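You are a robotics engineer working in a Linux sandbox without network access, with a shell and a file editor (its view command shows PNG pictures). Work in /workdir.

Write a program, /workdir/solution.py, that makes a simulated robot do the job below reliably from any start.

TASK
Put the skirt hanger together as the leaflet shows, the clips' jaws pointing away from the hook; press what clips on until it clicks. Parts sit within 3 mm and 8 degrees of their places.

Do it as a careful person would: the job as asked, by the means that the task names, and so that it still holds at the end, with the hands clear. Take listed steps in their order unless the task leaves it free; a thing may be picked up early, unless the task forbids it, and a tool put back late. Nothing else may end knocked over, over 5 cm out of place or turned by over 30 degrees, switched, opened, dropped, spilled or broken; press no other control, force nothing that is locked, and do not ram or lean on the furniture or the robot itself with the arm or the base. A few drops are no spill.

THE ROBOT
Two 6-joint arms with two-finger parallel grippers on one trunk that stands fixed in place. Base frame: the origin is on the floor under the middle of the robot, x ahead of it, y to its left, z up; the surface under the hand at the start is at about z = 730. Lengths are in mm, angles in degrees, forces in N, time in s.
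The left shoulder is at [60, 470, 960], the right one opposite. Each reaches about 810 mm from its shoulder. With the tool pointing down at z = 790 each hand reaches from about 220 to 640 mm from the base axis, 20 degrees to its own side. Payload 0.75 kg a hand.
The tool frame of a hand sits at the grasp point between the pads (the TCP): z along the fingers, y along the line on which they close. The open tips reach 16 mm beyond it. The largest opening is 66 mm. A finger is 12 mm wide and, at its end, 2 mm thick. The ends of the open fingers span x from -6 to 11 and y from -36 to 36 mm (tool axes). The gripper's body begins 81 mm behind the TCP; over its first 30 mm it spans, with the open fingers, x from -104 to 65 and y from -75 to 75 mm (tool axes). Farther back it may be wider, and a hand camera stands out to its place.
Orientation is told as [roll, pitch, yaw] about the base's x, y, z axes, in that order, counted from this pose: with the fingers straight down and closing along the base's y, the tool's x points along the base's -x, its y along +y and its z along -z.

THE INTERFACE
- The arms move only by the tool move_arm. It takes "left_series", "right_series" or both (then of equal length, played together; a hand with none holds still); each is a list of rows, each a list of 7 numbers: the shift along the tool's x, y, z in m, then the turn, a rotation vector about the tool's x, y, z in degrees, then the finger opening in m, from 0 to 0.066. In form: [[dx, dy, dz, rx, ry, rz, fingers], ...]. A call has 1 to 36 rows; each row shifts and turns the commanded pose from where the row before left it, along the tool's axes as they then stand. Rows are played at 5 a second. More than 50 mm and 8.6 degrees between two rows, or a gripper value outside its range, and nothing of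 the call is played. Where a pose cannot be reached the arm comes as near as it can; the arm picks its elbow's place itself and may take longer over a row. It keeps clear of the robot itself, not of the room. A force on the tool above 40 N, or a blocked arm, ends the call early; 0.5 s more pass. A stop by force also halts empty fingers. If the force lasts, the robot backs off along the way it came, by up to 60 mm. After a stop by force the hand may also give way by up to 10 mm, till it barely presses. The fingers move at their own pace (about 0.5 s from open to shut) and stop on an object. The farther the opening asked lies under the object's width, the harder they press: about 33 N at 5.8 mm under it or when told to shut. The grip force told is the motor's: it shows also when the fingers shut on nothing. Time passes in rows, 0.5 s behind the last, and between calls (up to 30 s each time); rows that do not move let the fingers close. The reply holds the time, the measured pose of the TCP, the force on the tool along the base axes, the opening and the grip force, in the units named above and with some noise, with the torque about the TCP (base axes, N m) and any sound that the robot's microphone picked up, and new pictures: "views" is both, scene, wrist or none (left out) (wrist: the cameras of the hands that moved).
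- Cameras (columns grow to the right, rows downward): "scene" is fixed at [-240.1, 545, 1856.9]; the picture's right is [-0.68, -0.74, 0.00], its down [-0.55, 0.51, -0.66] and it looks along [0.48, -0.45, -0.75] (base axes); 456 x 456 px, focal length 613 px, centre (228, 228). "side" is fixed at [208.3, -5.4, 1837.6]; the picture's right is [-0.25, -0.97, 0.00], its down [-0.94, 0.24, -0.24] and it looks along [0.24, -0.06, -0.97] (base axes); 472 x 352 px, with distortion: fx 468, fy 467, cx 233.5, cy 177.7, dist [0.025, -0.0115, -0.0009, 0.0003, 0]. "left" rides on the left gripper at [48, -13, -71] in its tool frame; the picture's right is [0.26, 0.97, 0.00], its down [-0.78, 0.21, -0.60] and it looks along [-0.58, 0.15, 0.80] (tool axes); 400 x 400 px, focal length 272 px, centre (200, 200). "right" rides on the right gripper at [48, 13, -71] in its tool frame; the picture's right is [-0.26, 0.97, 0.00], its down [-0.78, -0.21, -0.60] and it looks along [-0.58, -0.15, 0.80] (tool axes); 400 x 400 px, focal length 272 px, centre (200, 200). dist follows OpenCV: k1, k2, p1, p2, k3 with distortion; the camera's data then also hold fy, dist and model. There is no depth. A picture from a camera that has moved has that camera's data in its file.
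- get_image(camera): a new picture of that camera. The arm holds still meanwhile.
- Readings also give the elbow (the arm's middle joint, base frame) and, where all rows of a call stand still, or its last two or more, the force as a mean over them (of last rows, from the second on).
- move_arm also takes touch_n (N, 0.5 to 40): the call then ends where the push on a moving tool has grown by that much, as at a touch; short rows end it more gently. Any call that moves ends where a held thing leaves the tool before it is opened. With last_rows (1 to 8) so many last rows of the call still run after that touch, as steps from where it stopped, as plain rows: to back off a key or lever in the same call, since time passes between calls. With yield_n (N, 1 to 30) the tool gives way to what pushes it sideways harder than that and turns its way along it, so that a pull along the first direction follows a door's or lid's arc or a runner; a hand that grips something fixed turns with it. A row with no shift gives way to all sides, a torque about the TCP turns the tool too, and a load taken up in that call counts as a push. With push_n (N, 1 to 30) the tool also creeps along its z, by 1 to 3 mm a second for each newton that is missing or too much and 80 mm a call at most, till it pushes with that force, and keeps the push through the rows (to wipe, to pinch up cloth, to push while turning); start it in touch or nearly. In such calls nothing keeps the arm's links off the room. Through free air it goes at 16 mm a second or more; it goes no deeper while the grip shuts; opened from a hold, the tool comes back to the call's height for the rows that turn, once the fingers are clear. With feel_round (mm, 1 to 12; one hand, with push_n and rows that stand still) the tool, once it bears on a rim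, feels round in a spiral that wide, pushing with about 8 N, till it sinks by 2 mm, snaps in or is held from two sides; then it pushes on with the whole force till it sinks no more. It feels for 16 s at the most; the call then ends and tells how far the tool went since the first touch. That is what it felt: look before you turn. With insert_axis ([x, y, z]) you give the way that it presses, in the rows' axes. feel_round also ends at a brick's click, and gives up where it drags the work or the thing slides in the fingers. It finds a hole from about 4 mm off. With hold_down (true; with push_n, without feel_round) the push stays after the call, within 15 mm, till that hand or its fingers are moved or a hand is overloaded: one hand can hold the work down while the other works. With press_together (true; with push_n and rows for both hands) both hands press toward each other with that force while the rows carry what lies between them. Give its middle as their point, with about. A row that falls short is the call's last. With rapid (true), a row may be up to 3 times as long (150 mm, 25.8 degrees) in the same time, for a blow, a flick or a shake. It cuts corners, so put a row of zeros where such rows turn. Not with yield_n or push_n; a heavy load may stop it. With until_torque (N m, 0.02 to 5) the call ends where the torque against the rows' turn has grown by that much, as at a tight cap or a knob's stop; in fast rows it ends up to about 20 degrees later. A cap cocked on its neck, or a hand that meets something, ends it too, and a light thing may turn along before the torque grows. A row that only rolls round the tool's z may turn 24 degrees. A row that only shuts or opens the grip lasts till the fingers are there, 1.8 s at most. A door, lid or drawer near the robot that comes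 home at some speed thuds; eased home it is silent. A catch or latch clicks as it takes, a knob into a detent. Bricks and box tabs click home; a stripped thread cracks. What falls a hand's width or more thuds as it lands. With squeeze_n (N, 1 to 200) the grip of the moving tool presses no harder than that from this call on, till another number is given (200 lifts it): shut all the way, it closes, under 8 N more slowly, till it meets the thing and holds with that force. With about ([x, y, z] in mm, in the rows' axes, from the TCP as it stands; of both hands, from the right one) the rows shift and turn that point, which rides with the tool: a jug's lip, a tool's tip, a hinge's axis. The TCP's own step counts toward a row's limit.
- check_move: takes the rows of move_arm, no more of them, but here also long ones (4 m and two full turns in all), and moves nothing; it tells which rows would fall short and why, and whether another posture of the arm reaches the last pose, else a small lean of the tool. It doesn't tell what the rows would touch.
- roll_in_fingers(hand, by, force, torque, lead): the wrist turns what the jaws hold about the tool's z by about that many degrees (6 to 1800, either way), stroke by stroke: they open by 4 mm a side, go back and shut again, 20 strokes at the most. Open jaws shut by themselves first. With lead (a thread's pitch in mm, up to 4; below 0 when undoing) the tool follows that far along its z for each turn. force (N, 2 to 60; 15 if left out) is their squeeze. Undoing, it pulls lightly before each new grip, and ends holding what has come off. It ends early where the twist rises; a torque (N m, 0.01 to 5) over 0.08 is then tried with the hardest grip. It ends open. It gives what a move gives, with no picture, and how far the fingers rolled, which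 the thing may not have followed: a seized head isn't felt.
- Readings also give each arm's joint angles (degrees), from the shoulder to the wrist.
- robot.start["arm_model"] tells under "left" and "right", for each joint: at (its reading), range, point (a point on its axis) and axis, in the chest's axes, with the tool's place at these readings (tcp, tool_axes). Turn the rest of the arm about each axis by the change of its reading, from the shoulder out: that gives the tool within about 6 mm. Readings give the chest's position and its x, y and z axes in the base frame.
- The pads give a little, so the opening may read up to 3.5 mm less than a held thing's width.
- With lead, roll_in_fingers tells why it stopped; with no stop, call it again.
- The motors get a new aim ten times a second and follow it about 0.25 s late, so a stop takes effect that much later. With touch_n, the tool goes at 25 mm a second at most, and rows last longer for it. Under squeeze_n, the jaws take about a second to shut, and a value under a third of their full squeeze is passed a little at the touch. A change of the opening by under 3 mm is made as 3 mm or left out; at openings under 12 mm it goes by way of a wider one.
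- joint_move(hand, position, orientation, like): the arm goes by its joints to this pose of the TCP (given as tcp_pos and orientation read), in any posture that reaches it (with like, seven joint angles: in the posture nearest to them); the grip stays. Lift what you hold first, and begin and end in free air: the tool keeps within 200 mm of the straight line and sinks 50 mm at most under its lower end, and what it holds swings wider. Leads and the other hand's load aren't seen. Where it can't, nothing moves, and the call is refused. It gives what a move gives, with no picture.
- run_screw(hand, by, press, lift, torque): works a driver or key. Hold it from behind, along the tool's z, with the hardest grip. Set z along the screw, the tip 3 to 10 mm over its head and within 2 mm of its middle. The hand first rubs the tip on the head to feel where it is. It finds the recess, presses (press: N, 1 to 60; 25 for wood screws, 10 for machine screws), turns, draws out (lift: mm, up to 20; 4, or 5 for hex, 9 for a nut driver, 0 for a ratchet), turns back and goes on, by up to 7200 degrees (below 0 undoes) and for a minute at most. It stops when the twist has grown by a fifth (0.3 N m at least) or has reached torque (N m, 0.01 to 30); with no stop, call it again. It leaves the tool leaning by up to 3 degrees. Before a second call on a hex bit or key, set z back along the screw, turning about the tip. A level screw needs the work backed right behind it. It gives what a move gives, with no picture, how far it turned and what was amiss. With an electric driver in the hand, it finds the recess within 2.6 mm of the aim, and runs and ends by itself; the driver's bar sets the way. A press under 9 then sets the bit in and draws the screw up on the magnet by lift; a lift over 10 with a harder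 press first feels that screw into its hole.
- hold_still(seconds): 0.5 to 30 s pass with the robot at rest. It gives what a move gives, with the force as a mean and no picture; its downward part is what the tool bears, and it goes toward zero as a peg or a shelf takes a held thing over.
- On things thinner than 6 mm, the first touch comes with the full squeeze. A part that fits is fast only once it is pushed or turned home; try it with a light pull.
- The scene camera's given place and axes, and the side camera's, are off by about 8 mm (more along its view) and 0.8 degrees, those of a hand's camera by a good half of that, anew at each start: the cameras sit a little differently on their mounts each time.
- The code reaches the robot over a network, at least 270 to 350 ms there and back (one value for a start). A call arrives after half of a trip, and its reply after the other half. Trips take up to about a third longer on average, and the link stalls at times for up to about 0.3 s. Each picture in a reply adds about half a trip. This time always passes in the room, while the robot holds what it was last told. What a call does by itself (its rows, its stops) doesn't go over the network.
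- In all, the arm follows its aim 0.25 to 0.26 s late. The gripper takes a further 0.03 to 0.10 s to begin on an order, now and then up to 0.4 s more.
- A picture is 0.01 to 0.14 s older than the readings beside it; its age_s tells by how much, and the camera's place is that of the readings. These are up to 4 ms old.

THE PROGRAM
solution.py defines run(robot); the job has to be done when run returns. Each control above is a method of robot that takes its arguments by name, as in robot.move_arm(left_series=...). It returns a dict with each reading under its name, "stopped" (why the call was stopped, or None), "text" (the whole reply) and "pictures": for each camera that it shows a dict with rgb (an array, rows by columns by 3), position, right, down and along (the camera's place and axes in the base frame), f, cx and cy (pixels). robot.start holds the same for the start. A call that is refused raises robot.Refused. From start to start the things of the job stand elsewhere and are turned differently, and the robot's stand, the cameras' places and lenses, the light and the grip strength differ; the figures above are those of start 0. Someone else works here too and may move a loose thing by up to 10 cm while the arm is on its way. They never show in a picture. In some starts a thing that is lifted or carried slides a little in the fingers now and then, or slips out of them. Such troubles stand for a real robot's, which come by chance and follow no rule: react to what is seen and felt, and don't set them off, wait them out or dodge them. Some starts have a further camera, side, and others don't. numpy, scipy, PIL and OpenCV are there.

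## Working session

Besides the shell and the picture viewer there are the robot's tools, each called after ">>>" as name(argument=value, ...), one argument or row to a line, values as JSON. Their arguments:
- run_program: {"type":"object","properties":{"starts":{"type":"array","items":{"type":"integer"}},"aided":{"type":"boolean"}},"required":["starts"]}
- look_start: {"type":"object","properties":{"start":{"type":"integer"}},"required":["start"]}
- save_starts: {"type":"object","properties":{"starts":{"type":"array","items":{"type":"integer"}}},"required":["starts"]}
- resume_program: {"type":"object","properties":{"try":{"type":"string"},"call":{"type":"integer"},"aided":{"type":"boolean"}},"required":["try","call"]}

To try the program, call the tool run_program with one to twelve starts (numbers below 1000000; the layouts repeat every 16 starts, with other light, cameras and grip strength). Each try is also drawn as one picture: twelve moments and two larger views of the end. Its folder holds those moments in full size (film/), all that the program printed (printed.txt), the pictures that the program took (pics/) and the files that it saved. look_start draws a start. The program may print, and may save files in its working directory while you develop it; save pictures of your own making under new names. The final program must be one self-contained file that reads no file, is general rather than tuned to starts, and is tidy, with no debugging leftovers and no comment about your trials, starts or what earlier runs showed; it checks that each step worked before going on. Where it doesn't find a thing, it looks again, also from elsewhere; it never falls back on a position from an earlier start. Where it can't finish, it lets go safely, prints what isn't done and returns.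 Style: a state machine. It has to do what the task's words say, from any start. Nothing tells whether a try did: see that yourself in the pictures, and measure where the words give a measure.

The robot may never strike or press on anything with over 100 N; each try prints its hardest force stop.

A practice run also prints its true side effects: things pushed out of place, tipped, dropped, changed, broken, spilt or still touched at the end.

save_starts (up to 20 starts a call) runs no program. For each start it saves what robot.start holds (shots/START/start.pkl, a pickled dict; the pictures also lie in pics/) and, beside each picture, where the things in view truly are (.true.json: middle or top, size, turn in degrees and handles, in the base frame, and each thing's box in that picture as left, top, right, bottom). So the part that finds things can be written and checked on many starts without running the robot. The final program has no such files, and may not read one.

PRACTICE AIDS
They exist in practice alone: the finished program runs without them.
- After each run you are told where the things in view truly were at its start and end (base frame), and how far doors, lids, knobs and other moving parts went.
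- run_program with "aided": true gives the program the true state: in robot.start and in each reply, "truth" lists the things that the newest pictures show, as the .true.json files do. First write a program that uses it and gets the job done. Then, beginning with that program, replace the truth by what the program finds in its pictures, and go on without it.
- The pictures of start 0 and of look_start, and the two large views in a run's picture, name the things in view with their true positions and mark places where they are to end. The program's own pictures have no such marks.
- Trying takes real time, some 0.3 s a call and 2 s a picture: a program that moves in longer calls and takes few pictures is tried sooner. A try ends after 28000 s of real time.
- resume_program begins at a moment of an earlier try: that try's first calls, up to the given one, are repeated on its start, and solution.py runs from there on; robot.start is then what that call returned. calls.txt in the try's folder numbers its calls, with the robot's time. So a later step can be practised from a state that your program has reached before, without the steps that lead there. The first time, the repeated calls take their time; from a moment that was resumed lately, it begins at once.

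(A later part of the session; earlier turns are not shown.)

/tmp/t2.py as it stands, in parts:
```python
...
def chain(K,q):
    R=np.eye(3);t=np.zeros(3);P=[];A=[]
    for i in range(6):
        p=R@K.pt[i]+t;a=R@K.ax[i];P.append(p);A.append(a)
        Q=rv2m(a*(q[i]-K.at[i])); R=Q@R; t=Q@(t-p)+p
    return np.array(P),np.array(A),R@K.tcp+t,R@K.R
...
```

View /workdir/v/a.png

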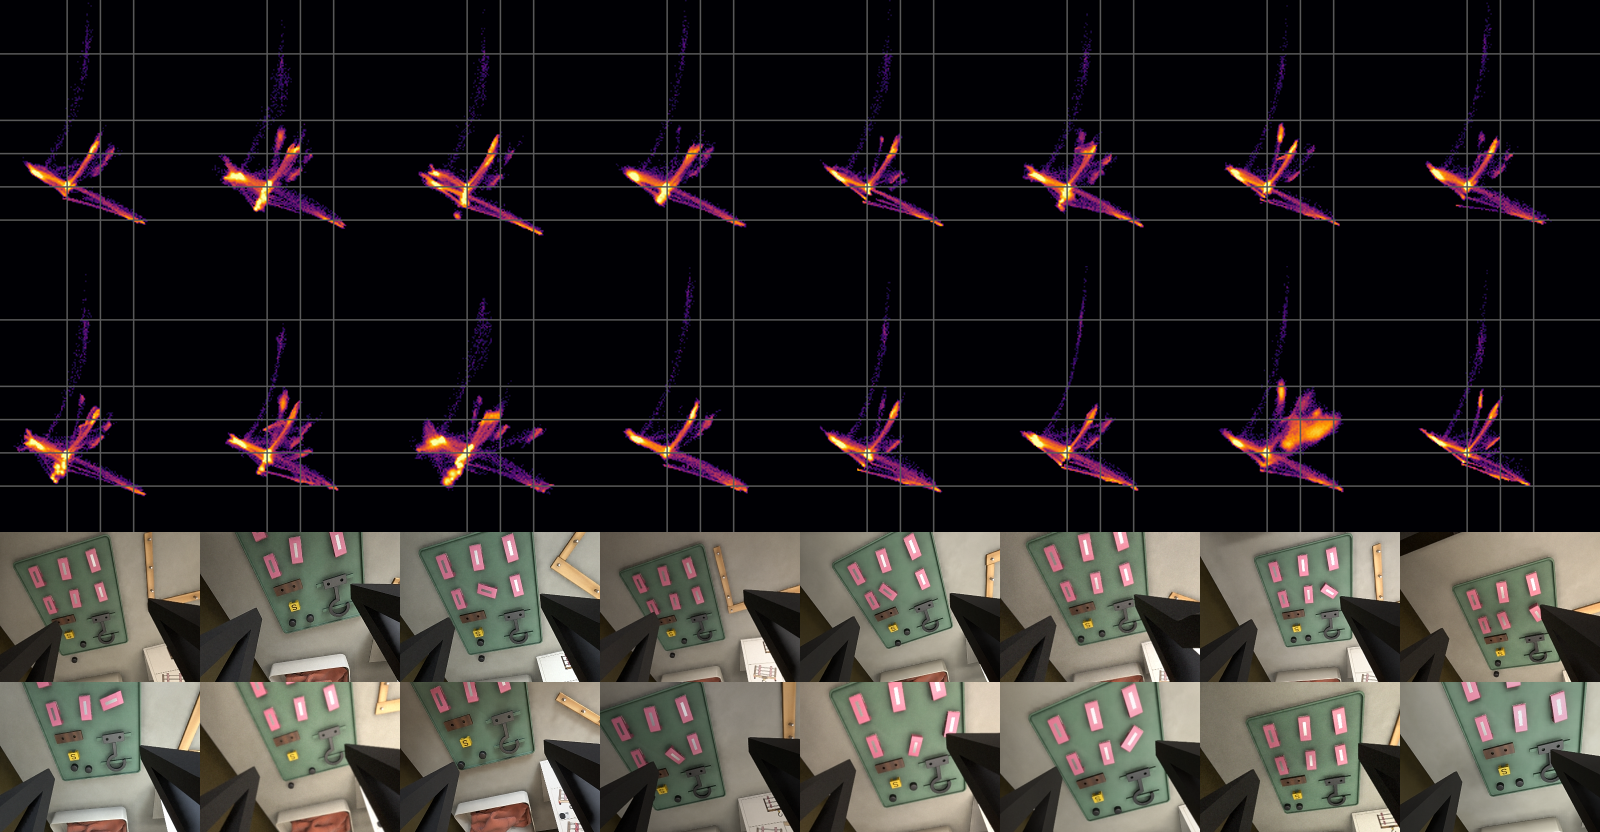

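```bash
mkdir -p /workdir/src; cd /workdir/src; cat > a_geom.py <<'E'
"""Put the skirt hanger together as its leaflet shows.

Lengths are in mm, angles in degrees; a pose is a 4 x 4 matrix in the base frame.
"""
from collections import namedtuple

import cv2
import numpy as np

# ---------------------------------------------------------------------------- geometry

UP = np.array([0.0, 0.0, 1.0])
HAND_DOWN = np.diag([-1.0, 1.0, -1.0])


def unit(v):
    return v / np.maximum(np.linalg.norm(v, axis=-1, keepdims=True), 1e-12)


def ramp(x, low, high):
    """0 at low, 1 at high, constant beyond them."""
    return np.clip((x - low) / (high - low), 0, 1)


def wrap(angle, period=360):
    return (angle + period / 2) % period - period / 2


def rot(vector):
    """The rotation matrix of a rotation vector."""
    return cv2.Rodrigues(np.radians(np.asarray(vector, float)))[0]


def rotvec(R):
    """The rotation vector of a rotation matrix."""
    axis = np.array([R[2, 1] - R[1, 2], R[0, 2] - R[2, 0], R[1, 0] - R[0, 1]]) / 2
    sine, cosine = np.linalg.norm(axis), (np.trace(R) - 1) / 2
    if cosine < -0.999:
        return np.degrees(cv2.Rodrigues(np.ascontiguousarray(R))[0].ravel())
    return np.degrees(np.arctan2(sine, cosine)) * unit(axis)


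def pose(place=(0, 0, 0), R=np.eye(3)):
    T = np.eye(4)
    T[:3, :3], T[:3, 3] = R, place
    return T


def flat(x, y, z, yaw=0.0):
    return pose((x, y, z), rot((0, 0, yaw)))


def twist(six):
    return pose(six[:3], rot(six[3:]))


def untwist(T):
    return np.r_[T[:3, 3], rotvec(T[:3, :3])]


def inv(T):
    return pose(-T[:3, :3].T @ T[:3, 3], T[:3, :3].T)


def act(T, points):
    return np.asarray(points, float) @ T[:3, :3].T + T[:3, 3]


def raised(T, height):
    return pose((0, 0, height)) @ T


def yaw_of(T):
    return np.degrees(np.arctan2(T[1, 0] - T[0, 1], T[0, 0] + T[1, 1]))


def tilt_of(T):
    return np.degrees(np.arccos(np.clip(T[2, 2], -1, 1)))


def levelled(T, z):
    return flat(T[0, 3], T[1, 3], z, yaw_of(T))


def apart(A, B):
    """The distance of two poses as seen from above."""
    return np.linalg.norm(A[:2, 3] - B[:2, 3])


def hand(yaw, lean=0.0):
    """Tool axes with the fingers down, turned by yaw; lean swings the tips away from the camera."""
    return rot((0, 0, yaw)) @ rot((0, -lean, 0)) @ HAND_DOWN


E
cat > b_shapes.py <<'E'
# ---------------------------------------------------------------------------- shapes

WOOD, STEEL, PIN, BROWN, PINK, LABEL, YELLOW, DARK, RIB, HOLE, FINGER, GREEN = range(12)


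def rectangle(x0, x1, y0, y1):
    return np.array([(x0, y0), (x1, y0), (x1, y1), (x0, y1)], float)


def arc(x, y, radius, count, start=0, stop=360):
    a = np.radians(np.linspace(start, stop, count, endpoint=stop - start != 360))
    radius = radius * 2 / (1 + np.cos((a[1] - a[0]) / 2))
    return np.c_[x + radius * np.cos(a), y + radius * np.sin(a)]


class Shape:
    """A rigid thing: points on its edges, which are sought in pictures, and convex blocks, which hide."""

    def __init__(self, step=2.0):
        self.step, self.rows, self.blocks = step, [], []

    def edge(self, a, b, face1, face2, stuff, radius=0.0, crisp=False):
        """An edge between two faces; a crisp one shows even where both faces do."""
        a, b = np.asarray(a, float), np.asarray(b, float)
        length = np.linalg.norm(b - a)
        count = max(1, round(length / self.step))
        for f in (np.arange(count) + 0.5) / count:
            self.rows.append([*(a + f * (b - a)), *((b - a) / length), *face1, *face2,
                              radius, crisp, stuff, length / count])

    def wall(self, line, z0, z1, stuff, radius=0.0, crisp=False, closed=True, rim_only=False):
        """An upright wall along a line that has the material on its left."""
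        ahead = unit(np.roll(line, -1, 0) - line)
        if not closed:
            ahead[-1] = ahead[-2]
        out = np.c_[ahead[:, 1], -ahead[:, 0], np.zeros(len(line))]
        before = np.roll(out, 1, 0)
        core = np.c_[line, np.zeros(len(line))] - radius * (out + before) / (1.001 + (out * before).sum(1))[:, None]
        low, high = UP * (z0 + radius), UP * (z1 - radius)
        for i in range(len(line) if closed else len(line) - 1):
            a, b = core[i], core[(i + 1) % len(line)]
            self.edge(a + high, b + high, UP, out[i], stuff, radius, crisp or rim_only)
            if not rim_only:
                self.edge(a + low, b + low, -UP, out[i], stuff, radius)
                if closed or i:
                    self.edge(a + low, a + high, before[i], out[i], stuff, radius)

    def block(self, outline, z0, z1, stuff):
        ahead = unit(np.roll(outline, -1, 0) - outline)
        out = np.c_[ahead[:, 1], -ahead[:, 0], np.zeros(len(outline))]
        self.blocks.append((np.vstack([out, UP, -UP]), np.r_[(out[:, :2] * outline).sum(1), z1, -z0],
                            stuff, outline, z0, z1))

    def prism(self, outline, z0, z1, stuff, **style):
        self.wall(outline, z0, z1, stuff, **style)
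        self.block(outline, z0, z1, stuff)

    def hole(self, x, y, radius, z):
        self.wall(arc(x, y, radius, 20)[::-1], 0, z, HOLE, rim_only=True)

    def done(self):
        rows = np.array(self.rows, float)
        self.points, self.along, self.face1, self.face2 = (rows[:, i:i + 3] for i in (0, 3, 6, 9))
        self.radius, self.crisp, self.length = rows[:, 12], rows[:, 13] > 0, rows[:, 15]
        self.stuff = rows[:, 14].astype(int)
        return self

    def contour(self, eye):
        """Edge points as seen from eye, their outward sense, and which are outline and which crease."""
        sight = unit(eye - self.points)
        shows1, shows2 = (self.face1 * sight).sum(1) > 0, (self.face2 * sight).sum(1) > 0
        outline, crease = shows1 != shows2, shows1 & shows2 & self.crisp
        both = self.face1 + self.face2
        out = unit(np.cross(self.along, sight))
        out *= np.sign((out * np.where(outline[:, None], both, self.face2 - self.face1)).sum(1) + 1e-9)[:, None]
        points = self.points + self.radius[:, None] * np.where(outline[:, None], out, unit(both))
        return points, out, outline, crease

    def hides(self, eye, points, backed_by=None):
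        """Which points lie behind a block, or in front of a block of the stuff backed_by."""
        hidden = np.zeros(len(points), bool)
        rays = points - eye
        reach = 1 - 1 / np.linalg.norm(rays, axis=1)
        for normals, offsets, stuff, *_ in self.blocks:
            slope = normals @ rays.T
            t = (offsets - normals @ eye)[:, None] / np.where(np.abs(slope) < 1e-9, 1e-9, slope)
            enter, leave = np.where(slope < 0, t, -1e9).max(0), np.where(slope >= 0, t, 1e9).min(0)
            limit = reach if backed_by is None else np.where(backed_by == stuff, 9, reach)
            hidden |= (enter < leave) & (leave > 0) & (enter < limit)
        return hidden


E
cat > c_parts.py <<'E'
# Each part's origin is the middle of its underside. The frame's +y points to the hook.
TABLE = 730.0
LEG_X, RAIL_Y, BAR_YS, CLIP_X, HOOK_PIN_X = 135.0, 86.0, (36.0, -24.0, -84.0), 75.0, 16.0


def frame_shape():
    s = Shape(2.5)
    s.prism(rectangle(-146, 146, 73.5, 98.5), 0, 7.8, WOOD, radius=1)
    for k in (-1, 1):
        s.prism(rectangle(k * LEG_X - 8.8, k * LEG_X + 8.8, -97.8, 74.5), 0, 7.6, WOOD, radius=1)
        for x, y, top in [(LEG_X, y, 20.7) for y in BAR_YS] + [(LEG_X, RAIL_Y, 15.6), (HOOK_PIN_X, RAIL_Y, 21.2)]:
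            s.prism(arc(k * x, y, 2.9, 12), 7.8, top - 1.6, PIN)
            s.wall(arc(k * x, y, 1.9, 10), 0, top, STEEL, rim_only=True)
    return s.done()


def bar_shape():
    s = Shape()
    s.prism(rectangle(-144, 144, -5.9, 5.9), 0, 5.4, STEEL, rim_only=True)
    for k in (-1, 1):
        s.hole(k * LEG_X, 0, 3.5, 5.4)
        for x in (60.3, 89.7):
            s.prism(rectangle(k * x - 1.4, k * x + 1.4, -5.9, 5.9), 5.4, 8.2, RIB)
    return s.done()


def strip_shape():
    s = Shape()
    s.prism(rectangle(-9, 9, -74, 74), 0, 8.8, BROWN, crisp=True)
    for y in (-60, 0, 60):
        s.hole(0, y, 3.25, 8.8)
    return s.done()


def clip_shape():
    s = Shape(1.5)
    s.prism(rectangle(-11.8, 11.8, -22.9, 24.4), 10.5, 18, PINK, radius=0.6)
    s.prism(rectangle(-11.8, 11.8, -22.9, 3.9), 0, 12, PINK, radius=0.6)
    s.prism(rectangle(-11.8, 11.8, 17.1, 24.4), 0, 12, PINK, radius=0.6)
    s.wall(rectangle(-3.05, 3.05, -14.3, 12.9), 0, 18.2, LABEL, rim_only=True)
    return s.done()


def hook_shape():
    s = Shape(1.5)
    s.prism(rectangle(-27, 27, -53.8, -32.1), 0, 6, DARK, crisp=True)
    s.prism(rectangle(-3.9, 3.9, -33, 5), 0, 6, DARK, crisp=True)
    for k in (-1, 1):
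        s.hole(k * HOOK_PIN_X, -43, 3.2, 6)
    outer, inner = arc(0, 28.7, 26.3, 30, -75, 195), arc(0, 28.7, 18.9, 30, -75, 195)
    s.wall(outer, 0, 6, DARK, crisp=True, closed=False)
    s.wall(inner[::-1], 0, 6, DARK, crisp=True, closed=False)
    for i in range(0, 27, 3):
        s.block(np.array([inner[i], outer[i], outer[i + 3], inner[i + 3]]), 0, 6, DARK)
    return s.done()


def plate_shape():
    s = Shape(1.5)
    s.prism(rectangle(-35.9, 35.9, -11.9, 11.9), 0, 8.6, BROWN, crisp=True)
    for k in (-1, 1):
        s.hole(k * HOOK_PIN_X, 0, 3.35, 8.6)
    return s.done()


def marker_shape():
    s = Shape(1.2)
    s.prism(rectangle(-12.7, 12.7, -10.7, 10.7), 11, 15.9, YELLOW, crisp=True)
    s.prism(rectangle(-12.7, -5.9, -10.7, 10.7), 0, 11.5, YELLOW)
    s.prism(rectangle(5.9, 12.7, -10.7, 10.7), 0, 11.5, YELLOW)
    return s.done()


def cap_shape():
    s = Shape(1.2)
    s.prism(arc(0, 0, 8.9, 40), 0, 12.8, DARK, radius=1)
    return s.done()


def finger_shape(opening):
    """The outline of both fingers in the tool frame."""
    s = Shape()
    for k in (-1, 1):
        def at(x, y, z):
            return x, k * (y + opening / 2), z
        inward, near = np.array([0, -k, 0.0]), np.array([1.0, 0, 0])
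        s.edge(at(0.5, 0, 15.7), at(7.2, 0, 15.7), inward, inward, FINGER, crisp=True)
        s.edge(at(-2.1, 0.27, 13), at(-17.6, 4.55, -30), inward, inward, FINGER, crisp=True)
        s.edge(at(9.4, 3.6, 12.1), at(15.86, 17.7, -20), near, near, FINGER, crisp=True)
    s.done()
    s.contour = lambda eye: (s.points, s.face1, s.crisp, ~s.crisp)
    return s


SHAPES = {"frame": frame_shape(), "bar": bar_shape(), "strip": strip_shape(), "clip": clip_shape(),
          "hook": hook_shape(), "plate": plate_shape(), "marker": marker_shape(), "cap": cap_shape()}


E
cat > d_vision.py <<'E'
# ---------------------------------------------------------------------------- vision

Fit = namedtuple("Fit", "pose seen share information")


def tones(rgb, white):
    """Red against green, green against blue and brightness, all as logarithms against the table's."""
    t = np.log(rgb + 6) - white
    return t[..., 0] - t[..., 1], t[..., 1] - t[..., 2], t.mean(-1)


def table_white(rgb):
    """The table's colour: the bright, nearly grey part of a picture of it."""
    t = np.log(cv2.GaussianBlur(rgb[:230].astype(np.float32), (0, 0), 1) + 6)
    a, b, light = t[..., 0] - t[..., 1], t[..., 1] - t[..., 2], t.mean(-1)
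    grey = (np.abs(a - 0.06) < 0.12) & (np.abs(b - 0.11) < 0.16) & (light > np.percentile(light, 30))
    return np.median(t[grey] if grey.sum() > 2000 else t.reshape(-1, 3), axis=0)


def likeness(tone, stuff):
    """How much colours look like a stuff, from 0 to 1."""
    a, b, light = tone
    grey = ramp(np.abs(a), 0.2, 0.1) * ramp(b, 0.24, 0.12)
    if stuff == WOOD:
        return ramp(b + 0.5 * a, 0.14, 0.28) * ramp(a, 0.0, 0.08) * ramp(b, 0.8, 0.65)
    if stuff == BROWN:
        return ramp(a - 0.6 * b, 0.02, 0.1) * ramp(a, 0.05, 0.13) * ramp(b, -0.08, -0.01)
    if stuff == PINK:
        return ramp(a - b, 0.15, 0.4) * ramp(b, 0.08, 0.0)
    if stuff == YELLOW:
        return ramp(b, 0.45, 0.7)
    if stuff == GREEN:
        return ramp(a, -0.1, -0.2)
    if stuff == DARK:
        return grey * ramp(light, -0.15, -0.45)
    return grey


def contrast(inner, outer, stuff):
    """How much a change from the inner to the outer colour looks like the outline of a stuff."""
    darker = outer[2] - inner[2]
    change = np.sqrt(darker ** 2 + 4 * (inner[0] - outer[0]) ** 2 + 4 * (inner[1] - outer[1]) ** 2)
    if stuff == STEEL:
        return ramp(change, 0.04, 0.3) * (0.3 + 0.7 * likeness(inner, STEEL))
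    if stuff == HOLE:
        return np.maximum(ramp(-darker, 0.1, 0.5), 0.6 * ramp(change, 0.05, 0.4))
    if stuff in (RIB, FINGER):
        return ramp(darker, 0.15, 0.6)
    if stuff == PIN:
        return ramp(outer[0] + outer[1] - inner[0] - inner[1], 0.05, 0.2)
    if stuff == LABEL:
        return np.clip(likeness(outer, PINK) - likeness(inner, PINK), 0, 1)
    gate = np.clip(likeness(inner, stuff) - likeness(outer, stuff), 0, 1)
    if stuff in (DARK, BROWN):
        gate = np.maximum(gate, 0.7 * ramp(darker, 0.15, 0.6) * ramp(inner[2], -0.2, -0.6))
    return gate


class View:
    """A hand camera's picture, with the camera's pose as the calibrated arm gives it."""

    def __init__(self, picture, camera, white):
        self.rgb = cv2.GaussianBlur(picture["rgb"].astype(np.float32), (0, 0), 0.6)
        self.f, self.centre = picture["f"], np.array([picture["cx"], picture["cy"]]) - 0.5
        self.camera, self.white = camera, white
        self.size = np.array(self.rgb.shape[1::-1])
        self.blind = np.zeros(self.rgb.shape[:2], np.uint8)

    def pixels(self, points):
        """Where points, given in the camera's frame, lie in the picture."""
        return points[..., :2] / np.maximum(points[..., 2:], 1) * self.f + self.centre

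    def mask_fingers(self, tool, opening):
        for k in (-1, 1):
            corners = np.array([(-1.1, 0, 15.7), (8.7, 0, 15.7), (8.7, 2.1, 15.7), (-1.1, 2.1, 15.7),
                                (-28, 7.4, -59), (20, 29, -45), (21, 5.5, -45), (-20, 60, -70), (27, 0, -62),
                                (14, 75, -62)])
            corners[:, 1] = k * (corners[:, 1] + opening / 2)
            uv = self.pixels(act(inv(self.camera) @ tool, corners))
            cv2.fillConvexPoly(self.blind, cv2.convexHull(np.clip(uv, -2e4, 2e4).astype(np.int32)), 1)
        self.blind = cv2.dilate(self.blind, cv2.getStructuringElement(cv2.MORPH_ELLIPSE, (9, 9)))

    def sample(self, image, uv, border=cv2.BORDER_REPLICATE):
        uv = uv.astype(np.float32)
        return cv2.remap(image, uv[..., 0], uv[..., 1], cv2.INTER_LINEAR, borderMode=border)

    def shows(self, points):
        """Which points, given in the camera's frame, lie in the picture and clear of the fingers."""
        uv = self.pixels(points)
        inside = (points[..., 2] > 20) & (uv > 2).all(-1) & (uv < self.size - 3).all(-1)
        u, v = np.moveaxis(np.clip(uv, 0, self.size - 1).round().astype(int), -1, 0)
        return inside & (self.blind[v, u] == 0)

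    def visible(self, shape, T, others):
        """The shape's edge points that should show, with their normals in the picture and their weights."""
        M = inv(self.camera) @ T
        eye = inv(M)[:3, 3]
        points, out, outline, crease = shape.contour(eye)
        i = np.flatnonzero((outline | crease) & self.shows(act(M, points)))
        pixel = act(M, points[i])[:, 2:] / self.f
        beside = out[i] * pixel * 2.5
        lost = shape.hides(eye, points[i] + unit(eye - points[i]) * (1 + shape.radius[i, None]))
        lost |= outline[i] & shape.hides(eye, points[i] + beside, np.where(shape.crisp[i], -1, shape.stuff[i]))
        for other, where in others:
            A = inv(where) @ T
            for side in (beside, -beside):
                lost |= other.hides(act(A, eye), act(A, points[i] + side))
        i = i[~lost]
        uv = self.pixels(act(M, points[i]))
        run = (self.pixels(act(M, points[i] + 0.1 * shape.along[i])) - uv) * 10
        normal = unit(run)[:, ::-1] * (1, -1)
        normal *= np.sign((normal * (self.pixels(act(M, points[i] + 0.1 * out[i])) - uv)).sum(1))[:, None]
        weight = np.minimum(np.linalg.norm(run, axis=1) * shape.length[i] / 3, 1.5)
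        return i, uv, normal, weight, crease[i]

    def profiles(self, uv, normal, stuff, crease, span):
        """Along each normal: offsets, how much each looks like the edge, and the edge's exact offset."""
        offsets = np.arange(-span - 3, span + 3.01, 0.5)
        grid = uv[:, None] + normal[:, None] * offsets[None, :, None]
        run = normal[:, None, ::-1] * (1, -1)
        rgb = sum(self.sample(self.rgb, grid + k * run) for k in (-1, 0, 1)) / 3
        tone = np.array(tones(rgb, self.white))
        inner, outer = np.roll(tone, 4, 2), np.roll(tone, -4, 2)
        gate = np.zeros(rgb.shape[:2])
        for s in np.unique(stuff):
            gate[stuff == s] = contrast(inner[:, stuff == s], outer[:, stuff == s], s)
        fold = crease & np.isin(stuff, (BROWN, DARK, YELLOW))
        fall = inner[2, fold] - outer[2, fold]
        gate[fold] = np.maximum(ramp(fall, 0.05, 0.4), 0.4 * ramp(-fall, 0.05, 0.4))
        slope = np.linalg.norm(np.roll(rgb, -1, 1) - np.roll(rgb, 1, 1), axis=-1)
        before, after = np.roll(slope, 1, 1), np.roll(slope, -1, 1)
        free = (self.sample(self.blind, grid) == 0) & (grid > 0).all(-1) & (grid < self.size - 1).all(-1)
        score = gate * slope / (slope + 6) * ((slope >= before) & (slope > after) & free & (np.abs(offsets) <= span))
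        exact = offsets + 0.25 * (before - after) / np.minimum(before - 2 * slope + after, -1e-6)
        return offsets, score, exact

    def motion(self, points, normal, pivot):
        """Pixels that edge points (camera frame) move along their normals per mm and degree about the pivot."""
        P = inv(self.camera) @ pivot
        g = np.c_[normal, -(normal * points[:, :2]).sum(1) / points[:, 2]] * self.f / points[:, 2:]
        return np.c_[g @ P[:3, :3], np.radians(np.cross(points - P[:3, 3], g)) @ P[:3, :3]]

    def search(self, J, weight, offsets, score, sigma, x):
        """The twist that lays the most edge points on edges, by ever finer random search."""
        random = np.random.default_rng(0)
        rows = np.arange(len(J))[::max(1, len(J) // 250)]
        J, weight, score = J[rows], weight[rows], score[rows].astype(np.float32)
        reach = np.sqrt(((J * sigma) ** 2).sum(1)).mean()
        tries = random.normal(size=(2500, 6)) * sigma * 1.3
        tries[0] = 0
        for spread in (0.35, 0.2, 0.1, 0.05, 0.025):
            width = max(0.8, reach * spread)
            blurred = cv2.GaussianBlur(score, (0, 0), sigmaX=2 * width, sigmaY=0.01) * 5 * width
            index = np.clip(((tries @ J.T - offsets[0]) * 2).round().astype(int), 0, len(offsets) - 1)
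            merit = np.minimum(blurred, 1)[np.arange(len(J)), index] @ weight / weight.sum()
            merit -= 0.008 * (((tries + x) / sigma) ** 2).sum(1)
            best = tries[np.argsort(-merit)[:25]]
            mixed = best[random.integers(25, size=(3, 1000))]
            tries = np.vstack([best, mixed[0] + 0.5 * (mixed[1] - mixed[2])
                               + random.normal(size=(1000, 6)) * sigma * spread * random.random((1000, 1))])
        return best[0]

    def fit(self, shape, guess, sigma, pivot=None, others=()):
        """The shape's pose. The guess is off by about sigma (3 shifts, 3 turns) in the axes of the pivot."""
        sigma = np.asarray(sigma, float)
        pivot = pose(guess[:3, 3]) if pivot is None else pivot
        T, information = guess, np.zeros((6, 6))
        for span in (None, 5, 3, 2):
            i, uv, normal, weight, crease = self.visible(shape, T, others)
            if weight.sum() < 6:
                return Fit(T, weight.sum(), 0.0, information)

            def state():
                M = inv(self.camera) @ T
                points = act(M, shape.contour(inv(M)[:3, 3])[0][i])
                return (((self.pixels(points) - uv) * normal).sum(1), self.motion(points, normal, pivot),
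                        untwist(inv(pivot) @ T @ inv(guess) @ pivot))

            if span is None:
                _, J, x = state()
                reach = np.clip(round(3 * np.percentile(np.sqrt(((J * sigma) ** 2).sum(1)), 80)), 4, 60)
                offsets, score, _ = self.profiles(uv, normal, shape.stuff[i], crease, reach)
                T = pivot @ twist(self.search(J, weight, offsets, score, sigma, x)) @ inv(pivot) @ T
                continue
            offsets, score, exact = self.profiles(uv, normal, shape.stuff[i], crease, span)
            pick = (np.arange(len(i)), (score * np.exp(-0.5 * (offsets / (0.6 * span)) ** 2)).argmax(1))
            found, trust = exact[pick], ramp(score[pick], 0.05, 0.4)
            for scale in (span / 2.5, span / 4, span / 5):
                moved, J, x = state()
                miss = moved - found
                w = weight * trust / (1 + (miss / scale) ** 2) ** 2 / 0.6 ** 2
                information = J.T @ (J * w[:, None])
                step = np.linalg.solve(information + np.diag(sigma ** -2), -J.T @ (w * miss) - x / sigma ** 2)
                T = pivot @ twist(step) @ inv(pivot) @ T
        share = weight @ (trust * ramp(np.abs(state()[0] - found), 1.5, 0.7)) / weight.sum()
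        return Fit(T, weight.sum(), share, information)


class Plan:
    """A map of the table from above, made of views."""
    CELL = 2.0
    X, Y = np.meshgrid(np.arange(150, 760, CELL), np.arange(-760, 560, CELL))

    def __init__(self, views):
        self.views = views

    def layer(self, stuff, z):
        """For each cell at height z: 1 if it looks like the stuff, -1 if not, 0 if no view shows it."""
        total, weights = np.zeros(self.X.shape), np.full(self.X.shape, 1e-4)
        for view in self.views:
            points = act(inv(view.camera), np.dstack([self.X, self.Y, np.full(self.X.shape, z)]))
            steep = (view.camera[2, 3] - z) / np.linalg.norm(points, axis=-1)
            weight = view.shows(points) * steep ** 8 * (steep > 0.5)
            like = likeness(tones(view.rgb, view.white), stuff).astype(np.float32)
            total += weight * (2 * view.sample(like, view.pixels(points)) - 1)
            weights += weight
        return (total / weights).astype(np.float32)

    def spot(self, shape, stuff, z, top, period=360, count=1):
        """The best flat poses of a shape lying at height z, each with a score of at most 1."""
        layer = self.layer(stuff, z + top)
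        blocks = [b[3] for b in shape.blocks if b[2] == stuff]
        half = int(max(np.linalg.norm(b, axis=1).max() for b in blocks) / self.CELL) + 9
        padded = np.pad(layer, half)
        best, turn = np.full(layer.shape, -9.0), np.zeros(layer.shape)
        for yaw in np.arange(0, period, min(10, 200 / half)):
            body = np.zeros((2 * half + 1,) * 2, np.uint8)
            for b in blocks:
                corners = b @ rot((0, 0, yaw))[:2, :2].T / self.CELL + half
                cv2.fillConvexPoly(body, (corners * 16).round().astype(np.int32), 1, shift=4)
            gap = cv2.distanceTransform(1 - body, cv2.DIST_L2, 3)
            around = (gap > 2) & (gap < 6.5)
            stencil = (body / body.sum() - around / around.sum()) / 2
            score = cv2.matchTemplate(padded, stencil.astype(np.float32), cv2.TM_CCORR)
            turn[score > best], best = yaw, np.maximum(best, score)
        found = []
        for _ in range(count):
            cell = np.unravel_index(best.argmax(), best.shape)
            T = flat(self.X[cell], self.Y[cell], z, turn[cell])
            found.append((best[cell], T))
            local = np.abs(act(inv(T), np.dstack([self.X, self.Y, 0 * self.X]))[..., :2])
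            best[(local < np.abs(np.vstack(blocks)).max(0) + 9).all(-1)] = -9
        return found


E
cat > e_arm.py <<'E'
# ---------------------------------------------------------------------------- arms

JOINTS = [0, 1, 3, 4, 5, 6]
OPEN = 66.0


def euler(angles):
    return rot((0, 0, angles[2])) @ rot((0, angles[1], 0)) @ rot((angles[0], 0, 0)) @ HAND_DOWN


def euler_of(R):
    R = R @ HAND_DOWN
    return [float(a) for a in np.degrees([np.arctan2(R[2, 1], R[2, 2]), -np.arcsin(R[2, 0]),
                                          np.arctan2(R[1, 0], R[0, 0])])]


class Chain:
    """An arm's kinematics as its motors read it."""

    def __init__(self, model, chest):
        self.at, self.limits = np.array(model["at"])[JOINTS], np.array(model["range"])[JOINTS]
        self.points = act(chest, np.array(model["point"])[JOINTS])
        self.axes = unit(np.array(model["axis"])[JOINTS]) @ chest[:3, :3].T
        u, _, v = np.linalg.svd(np.array(model["tool_axes"]).T)
        self.tool = chest @ pose(model["tcp"], u @ v)

    def forward(self, q, jacobian=False):
        """The tool's pose, and how it shifts (mm) and turns (degrees) per degree of each joint."""
        R, t, points, axes = np.eye(3), np.zeros(3), [], []
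        for point, axis, angle in zip(self.points, self.axes, q - self.at):
            points.append(R @ point + t)
            axes.append(R @ axis)
            turn = rot(axes[-1] * angle)
            R, t = turn @ R, turn @ (t - points[-1]) + points[-1]
        T = pose(t, R) @ self.tool
        if not jacobian:
            return T
        return T, np.vstack([np.radians(np.cross(axes, T[:3, 3] - points)).T, np.transpose(axes)])

    def inverse(self, goal, q):
        """Joint angles near q that give the goal, or None."""
        scale = np.array([1, 1, 1, 3.5, 3.5, 3.5])
        for _ in range(25):
            T, J = self.forward(q, True)
            miss = np.r_[goal[:3, 3] - T[:3, 3], rotvec(goal[:3, :3] @ T[:3, :3].T)] * scale
            if np.linalg.norm(miss) < 0.02:
                return q
            J = J * scale[:, None]
            step = np.linalg.solve(J.T @ J + 0.003 * np.eye(6), J.T @ miss)
            q = q + step * min(1, 25 / np.abs(step).max())
        return None

    def solve(self, goal):
        """Joint angles for the goal with the elbow up and the wrist unflipped, or None."""
        wrist = act(goal, (0, 0, -200)) - self.points[1]
        distance, across = np.linalg.norm(wrist), np.linalg.norm(wrist[:2])
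        if not 230 < distance < 592:
            return None
        bend = np.degrees(np.arccos(distance / 606))
        slope = np.degrees(np.arctan2(wrist[2], across))
        bearing = np.degrees(np.arctan2(wrist[1], wrist[0]))
        q = np.array([bearing * self.axes[0, 2], 78.7 - slope - bend, 11.3 + 2 * bend, 0, 90 + slope - bend, 0])
        rest = rotvec(self.forward(q)[:3, :3].T @ goal[:3, :3])[2]
        q[5] = rest * np.sign(self.axes[5] @ self.tool[:3, 2])
        q = self.inverse(goal, q)
        if q is not None:
            q[5] = wrap(q[5])
        return q

    def margin(self, q):
        """Degrees to the nearest joint limit or to a straight wrist."""
        return min((q - self.limits[:, 0]).min(), (self.limits[:, 1] - q).min(), q[4] - 8)


class Unreachable(Exception):
    pass


class Arm:
    """An arm that is commanded in true poses: it makes up for its readings' errors and for its joints' friction."""
    LAG = np.array([0.25, 0.65, 0.6, 0.35, 0.2, 0.3])
    SAG = np.array([0.0, 0.45, 0.05, 0.0, 0.05, 0.0])

    def __init__(self, robot, name):
        self.robot, self.name, start = robot, name, robot.start
        self.side = 1 if name == "left" else -1
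        self.chain = Chain(start["arm_model"][name], pose(start["chest position"], np.array(start["chest axes"]).T))
        self.error = np.zeros(9)
        self.mount = pose((48, -12.7 * self.side, -71.1),
                          rot((-31.18, -24.0, 72.42) if name == "left" else (-25.7, -33.39, 100.81)))
        self.white = table_white(start["pictures"][name]["rgb"])
        self.opening = OPEN
        self.lag = {1: self.SAG - self.LAG, -1: self.SAG + self.LAG}
        self.read(start)
        self.command = self.q

    def read(self, reply):
        self.reply = reply
        self.measured = pose(reply[self.name + "_tcp_pos"], euler(reply[self.name + "_orientation"]))
        q = np.array(reply[self.name + "_joint angles"])[JOINTS]
        exact = self.chain.inverse(self.measured, q)
        self.q = q if exact is None else exact
        self.width = reply[self.name + "_grip_width"]
        self.force = np.array(reply[self.name + "_ft_force"])

    def true_pose(self, q, error=None):
        error = self.error if error is None else error
        return pose(error[6:]) @ self.chain.forward(q + error[:6])

    @property
    def tool(self):
        return self.true_pose(self.q)

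    def joints(self, goal, near=None):
        """The readings at which the tool truly has the goal pose, or None if it is out of reach."""
        goal = pose(-self.error[6:]) @ goal
        q = self.chain.solve(goal) if near is None else self.chain.inverse(goal, near + self.error[:6])
        if q is None or self.chain.margin(q - self.error[:6]) < 1.5:
            return None
        return q - self.error[:6]

    def path(self, goals, step=35.0):
        """Joint angles along straight lines through the goals, one set a row."""
        path, q = [], self.q
        for goal in goals:
            end = self.joints(goal)
            if end is None:
                raise Unreachable(self.name)
            origin, begin = self.true_pose(q)[:3, 3], q
            turn = np.abs(end - begin)[[0, 3, 4, 5]].sum()
            count = int(max(np.linalg.norm(goal[:3, 3] - origin) / step, turn / 7.5)) + 1
            for f in np.arange(1, count + 1) / count:
                between = begin + f * (end - begin)
                T = pose(origin + f * (goal[:3, 3] - origin), self.true_pose(between)[:3, :3])
                q = self.joints(T, between)
                q = between if q is None or np.abs(q - between).max() > 20 else q
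                path.append(q)
        return path

    def aims(self, path):
        """The commands that make the joints follow a path despite their friction."""
        aims, q, aim = [], self.q, self.command
        for goal in path:
            moves = np.abs(goal - q) > 0.02
            aim = np.where(moves, goal - np.where(goal > q, self.lag[1], self.lag[-1]), aim)
            q = np.where(moves, goal, q)
            aims.append(aim)
        return aims

    def play(self, aims, rest=1, look=False, **options):
        """Send joint commands as rows, and then rest rows that stand still."""
        rows, reached, q = [], [], self.command
        for aim in list(aims) + [None] * rest:
            aim = q if aim is None else aim
            row = untwist(inv(self.chain.forward(q)) @ self.chain.forward(aim))
            parts = int(max(np.linalg.norm(row[:3]) / 45, np.linalg.norm(row[3:]) / 8)) + 1
            for f in np.arange(1, parts + 1) / parts:
                reached.append(q + f * (aim - q))
            q = aim
        for a, b in zip([self.command] + reached, reached):
            row = untwist(inv(self.chain.forward(a)) @ self.chain.forward(b))
            rows.append([*(row[:3] / 1000).tolist(), *row[3:].tolist(), self.opening / 1000])
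        for first in range(0, len(rows), 36):
            last = min(first + 36, len(rows))
            if look and last == len(rows):
                options["views"] = "wrist"
            self.read(self.robot.move_arm(**{self.name + "_series": rows[first:last]}, **options))
            self.command = reached[last - 1]
            if self.reply["stopped"] or np.abs(self.q - self.command).max() > 12:
                self.resume()
                return False
        return True

    def resume(self):
        """Command the arm to where it is, so that its command is known."""
        aim = self.q - self.SAG
        T = self.chain.forward(aim)
        self.read(self.robot.joint_move(hand=self.name, position=T[:3, 3].tolist(), orientation=euler_of(T[:3, :3]),
                                        like=np.insert(aim, 2, 0).tolist()))
        self.command = aim

    def go(self, *goals, step=35.0, **options):
        return self.follow(self.path(goals, step), **options)

    def follow(self, path, **options):
        before = ([self.q] + path)[-2]
        done = self.play(self.aims(path), **options)
        if done:
            lag = self.q - self.command
            for sense in (1, -1):
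                slid = (sense * (path[-1] - before) > 0.1) & (sense * (self.q - before) > 0.1)
                self.lag[sense] = np.where(slid & (np.abs(lag - self.SAG) < 3 * self.LAG),
                                           0.4 * self.lag[sense] + 0.6 * lag, self.lag[sense])
        return done

    def grip(self, opening, **options):
        self.opening = float(np.clip(opening, 0, OPEN))
        return self.play([], rest=3, **options)

    def view(self):
        """What the hand's camera sees now."""
        if self.name not in self.reply.get("pictures", {}):
            self.read(self.robot.get_image(camera=self.name))
        view = View(self.reply["pictures"][self.name], self.tool @ self.mount, self.white)
        view.mask_fingers(self.tool, self.width)
        return view

    def find_mount(self):
        """Find how the camera sits on the hand, from the open fingers in its picture."""
        self.view()
        view = View(self.reply["pictures"][self.name], np.eye(4), self.white)
        fit = view.fit(finger_shape(self.width), inv(self.mount), (3.2, 3.2, 6, 0.35, 0.35, 0.35), np.eye(4))
        if fit.share > 0.75:
            self.mount = inv(fit.pose)
        return fit.share > 0.75


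E
cd /workdir; cat > tools/dev.py <<'E'

# ---- DEV
import builtins, pickle, time as _time
LOGF=open('out.txt','w'); DATA=[]
def log(*a):
    builtins.print(*[np.round(x,2) if isinstance(x,(np.ndarray,float,np.floating)) else x for x in a],file=LOGF); LOGF.flush()
np.set_printoptions(suppress=True,linewidth=220,precision=2)
class Spy:
    def __init__(s,robot): s.r=robot; s.start=robot.start; s.Refused=robot.Refused; s.n=0; s.calls=[('start',{},robot.start)]
    def __getattr__(s,k):
        def f(**kw):
            r=getattr(s.r,k)(**kw); s.n+=1; s.calls.append((k,kw,r))
            extra={a:b for a,b in r.items() if not any(a.startswith(p) for p in('left_','right_','chest','time','text','pictures','truth','stopped')) and 'joints allow' not in a}
            if r.get('stopped') or extra: log('   #%d t=%s'%(s.n,r.get('time')),k,'STOP' if r.get('stopped') else '',r.get('stopped') or '',extra)
            return r
        return f
    def dump(s): pickle.dump((s.calls,DATA),open('log.pkl','wb'))
E
cat > tools/build.sh <<'E'
#!/bin/bash
# usage: build.sh [experiment file]
cd /workdir
if [ -n "$1" ]; then cat src/*.py tools/dev.py "$1" > solution.py; else cat src/*.py > solution.py; fi
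cat src/*.py > tools/lib.py
python3 -m py_compile solution.py
E
chmod +x tools/build.sh; mkdir -p exp; cat > exp/e1.py <<'E'
def run(robot):
    robot=Spy(robot)
    try: body(robot)
    finally: robot.dump()
def body(robot):
    L=Arm(robot,'left');R=Arm(robot,'right'); rng=np.random.default_rng(0)
    L.resume();R.resume()
    L.go(pose((300,350,950),hand(-20)))
    for A in(R,L):
        s=A.side
        A.go(pose((380,60*s-50,900),hand(-50*s)),look=True); log(A.name,'mount',A.find_mount(),untwist(A.mount))
        for k in range(14):
            goal=pose((rng.uniform(300,440),(rng.uniform(-220,-20) if s<0 else rng.uniform(20,120)),800),hand(rng.uniform(-70,70)-50*s,rng.uniform(0,15)))
            if A.joints(goal) is None: continue
            A.go(raised(goal,25)); A.go(goal,step=8)
            for j in range(3):
                es=[]
                for it in range(4):
                    es.append(A.tool[:3,3]-goal[:3,3]); DATA.append((A.name,A.q,A.command,A.joints(goal),robot.n))
                    if it<3: A.go(goal)
                log(A.name,j,np.round(es,1).tolist(),rotvec(A.tool[:3,:3]@goal[:3,:3].T))
                if j==0: goal=pose((*rng.normal(size=2)*1.5,0))@goal; A.go(goal)
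                if j==1: goal=raised(goal,-6); A.go(goal,step=2)
        log(A.lag)
        A.go(pose((300,350*s,950),hand(0)))
E
tools/build.sh exp/e1.py
```

```text
(no output)
```

>>> run_program(
  starts=[3],
  aided=true,
)

```text
start 3: the program ran to its end; ended at 574 s after 371 calls; force stops 0; side effects: none; picture: runs/007_start3/film.png
truly, at the start (base frame, mm): hanger frame middle [399.0, -101.0, 741.0], turned -87.0 degrees; clip bar middle [450.0, 180.0, 748.0], turned 0.0 degrees; clip bar middle [450.0, 223.0, 748.0], turned 0.0 degrees; clip bar middle [450.0, 266.0, 748.0], turned 0.0 degrees; side strip middle [450.0, 310.0, 747.0], turned -90.0 degrees; side strip middle [450.0, 356.0, 747.0], turned -90.0 degrees; skirt clip middle [335.0, -321.0, 745.0], turned -86.0 degrees; skirt clip middle [335.0, -394.0, 745.0], turned -95.0 degrees; skirt clip middle [335.0, -470.0, 745.0], turned -88.0 degrees; skirt clip middle [413.0, -321.0, 745.0], turned -86.0 degrees; skirt clip middle [413.0, -394.0, 745.0], turned -95.0 degrees; skirt clip middle [413.0, -470.0, 745.0], turned -88.0 degrees; hanger hook middle [534.0, -340.0, 746.0], turned -90.0 degrees; head plate middle [472.0, -455.0, 739.0], turned -90.0 degrees; size marker middle [523.0, -455.0, 743.0], turned -90.0 degrees; corner cap middle [575.0, -425.0, 742.0], turned 0.0 degrees
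truly, at the end (base frame, mm): hanger frame middle [399.0, -101.0, 741.0], turned -87.0 degrees; clip bar middle [450.0, 180.0, 748.0], turned 0.0 degrees; clip bar middle [450.0, 223.0, 748.0], turned 0.0 degrees; clip bar middle [450.0, 266.0, 748.0], turned 0.0 degrees; side strip middle [450.0, 310.0, 747.0], turned -90.0 degrees; side strip middle [450.0, 356.0, 747.0], turned -90.0 degrees; skirt clip middle [335.0, -321.0, 745.0], turned -86.0 degrees; skirt clip middle [335.0, -394.0, 745.0], turned -95.0 degrees; skirt clip middle [335.0, -470.0, 745.0], turned -88.0 degrees; skirt clip middle [413.0, -321.0, 745.0], turned -86.0 degrees; skirt clip middle [413.0, -394.0, 745.0], turned -95.0 degrees; skirt clip middle [413.0, -470.0, 745.0], turned -88.0 degrees; hanger hook middle [534.0, -340.0, 746.0], turned -90.0 degrees; head plate middle [472.0, -455.0, 739.0], turned -90.0 degrees; size marker middle [523.0, -455.0, 743.0], turned -90.0 degrees; corner cap middle [575.0, -425.0, 742.0], turned 0.0 degrees
```

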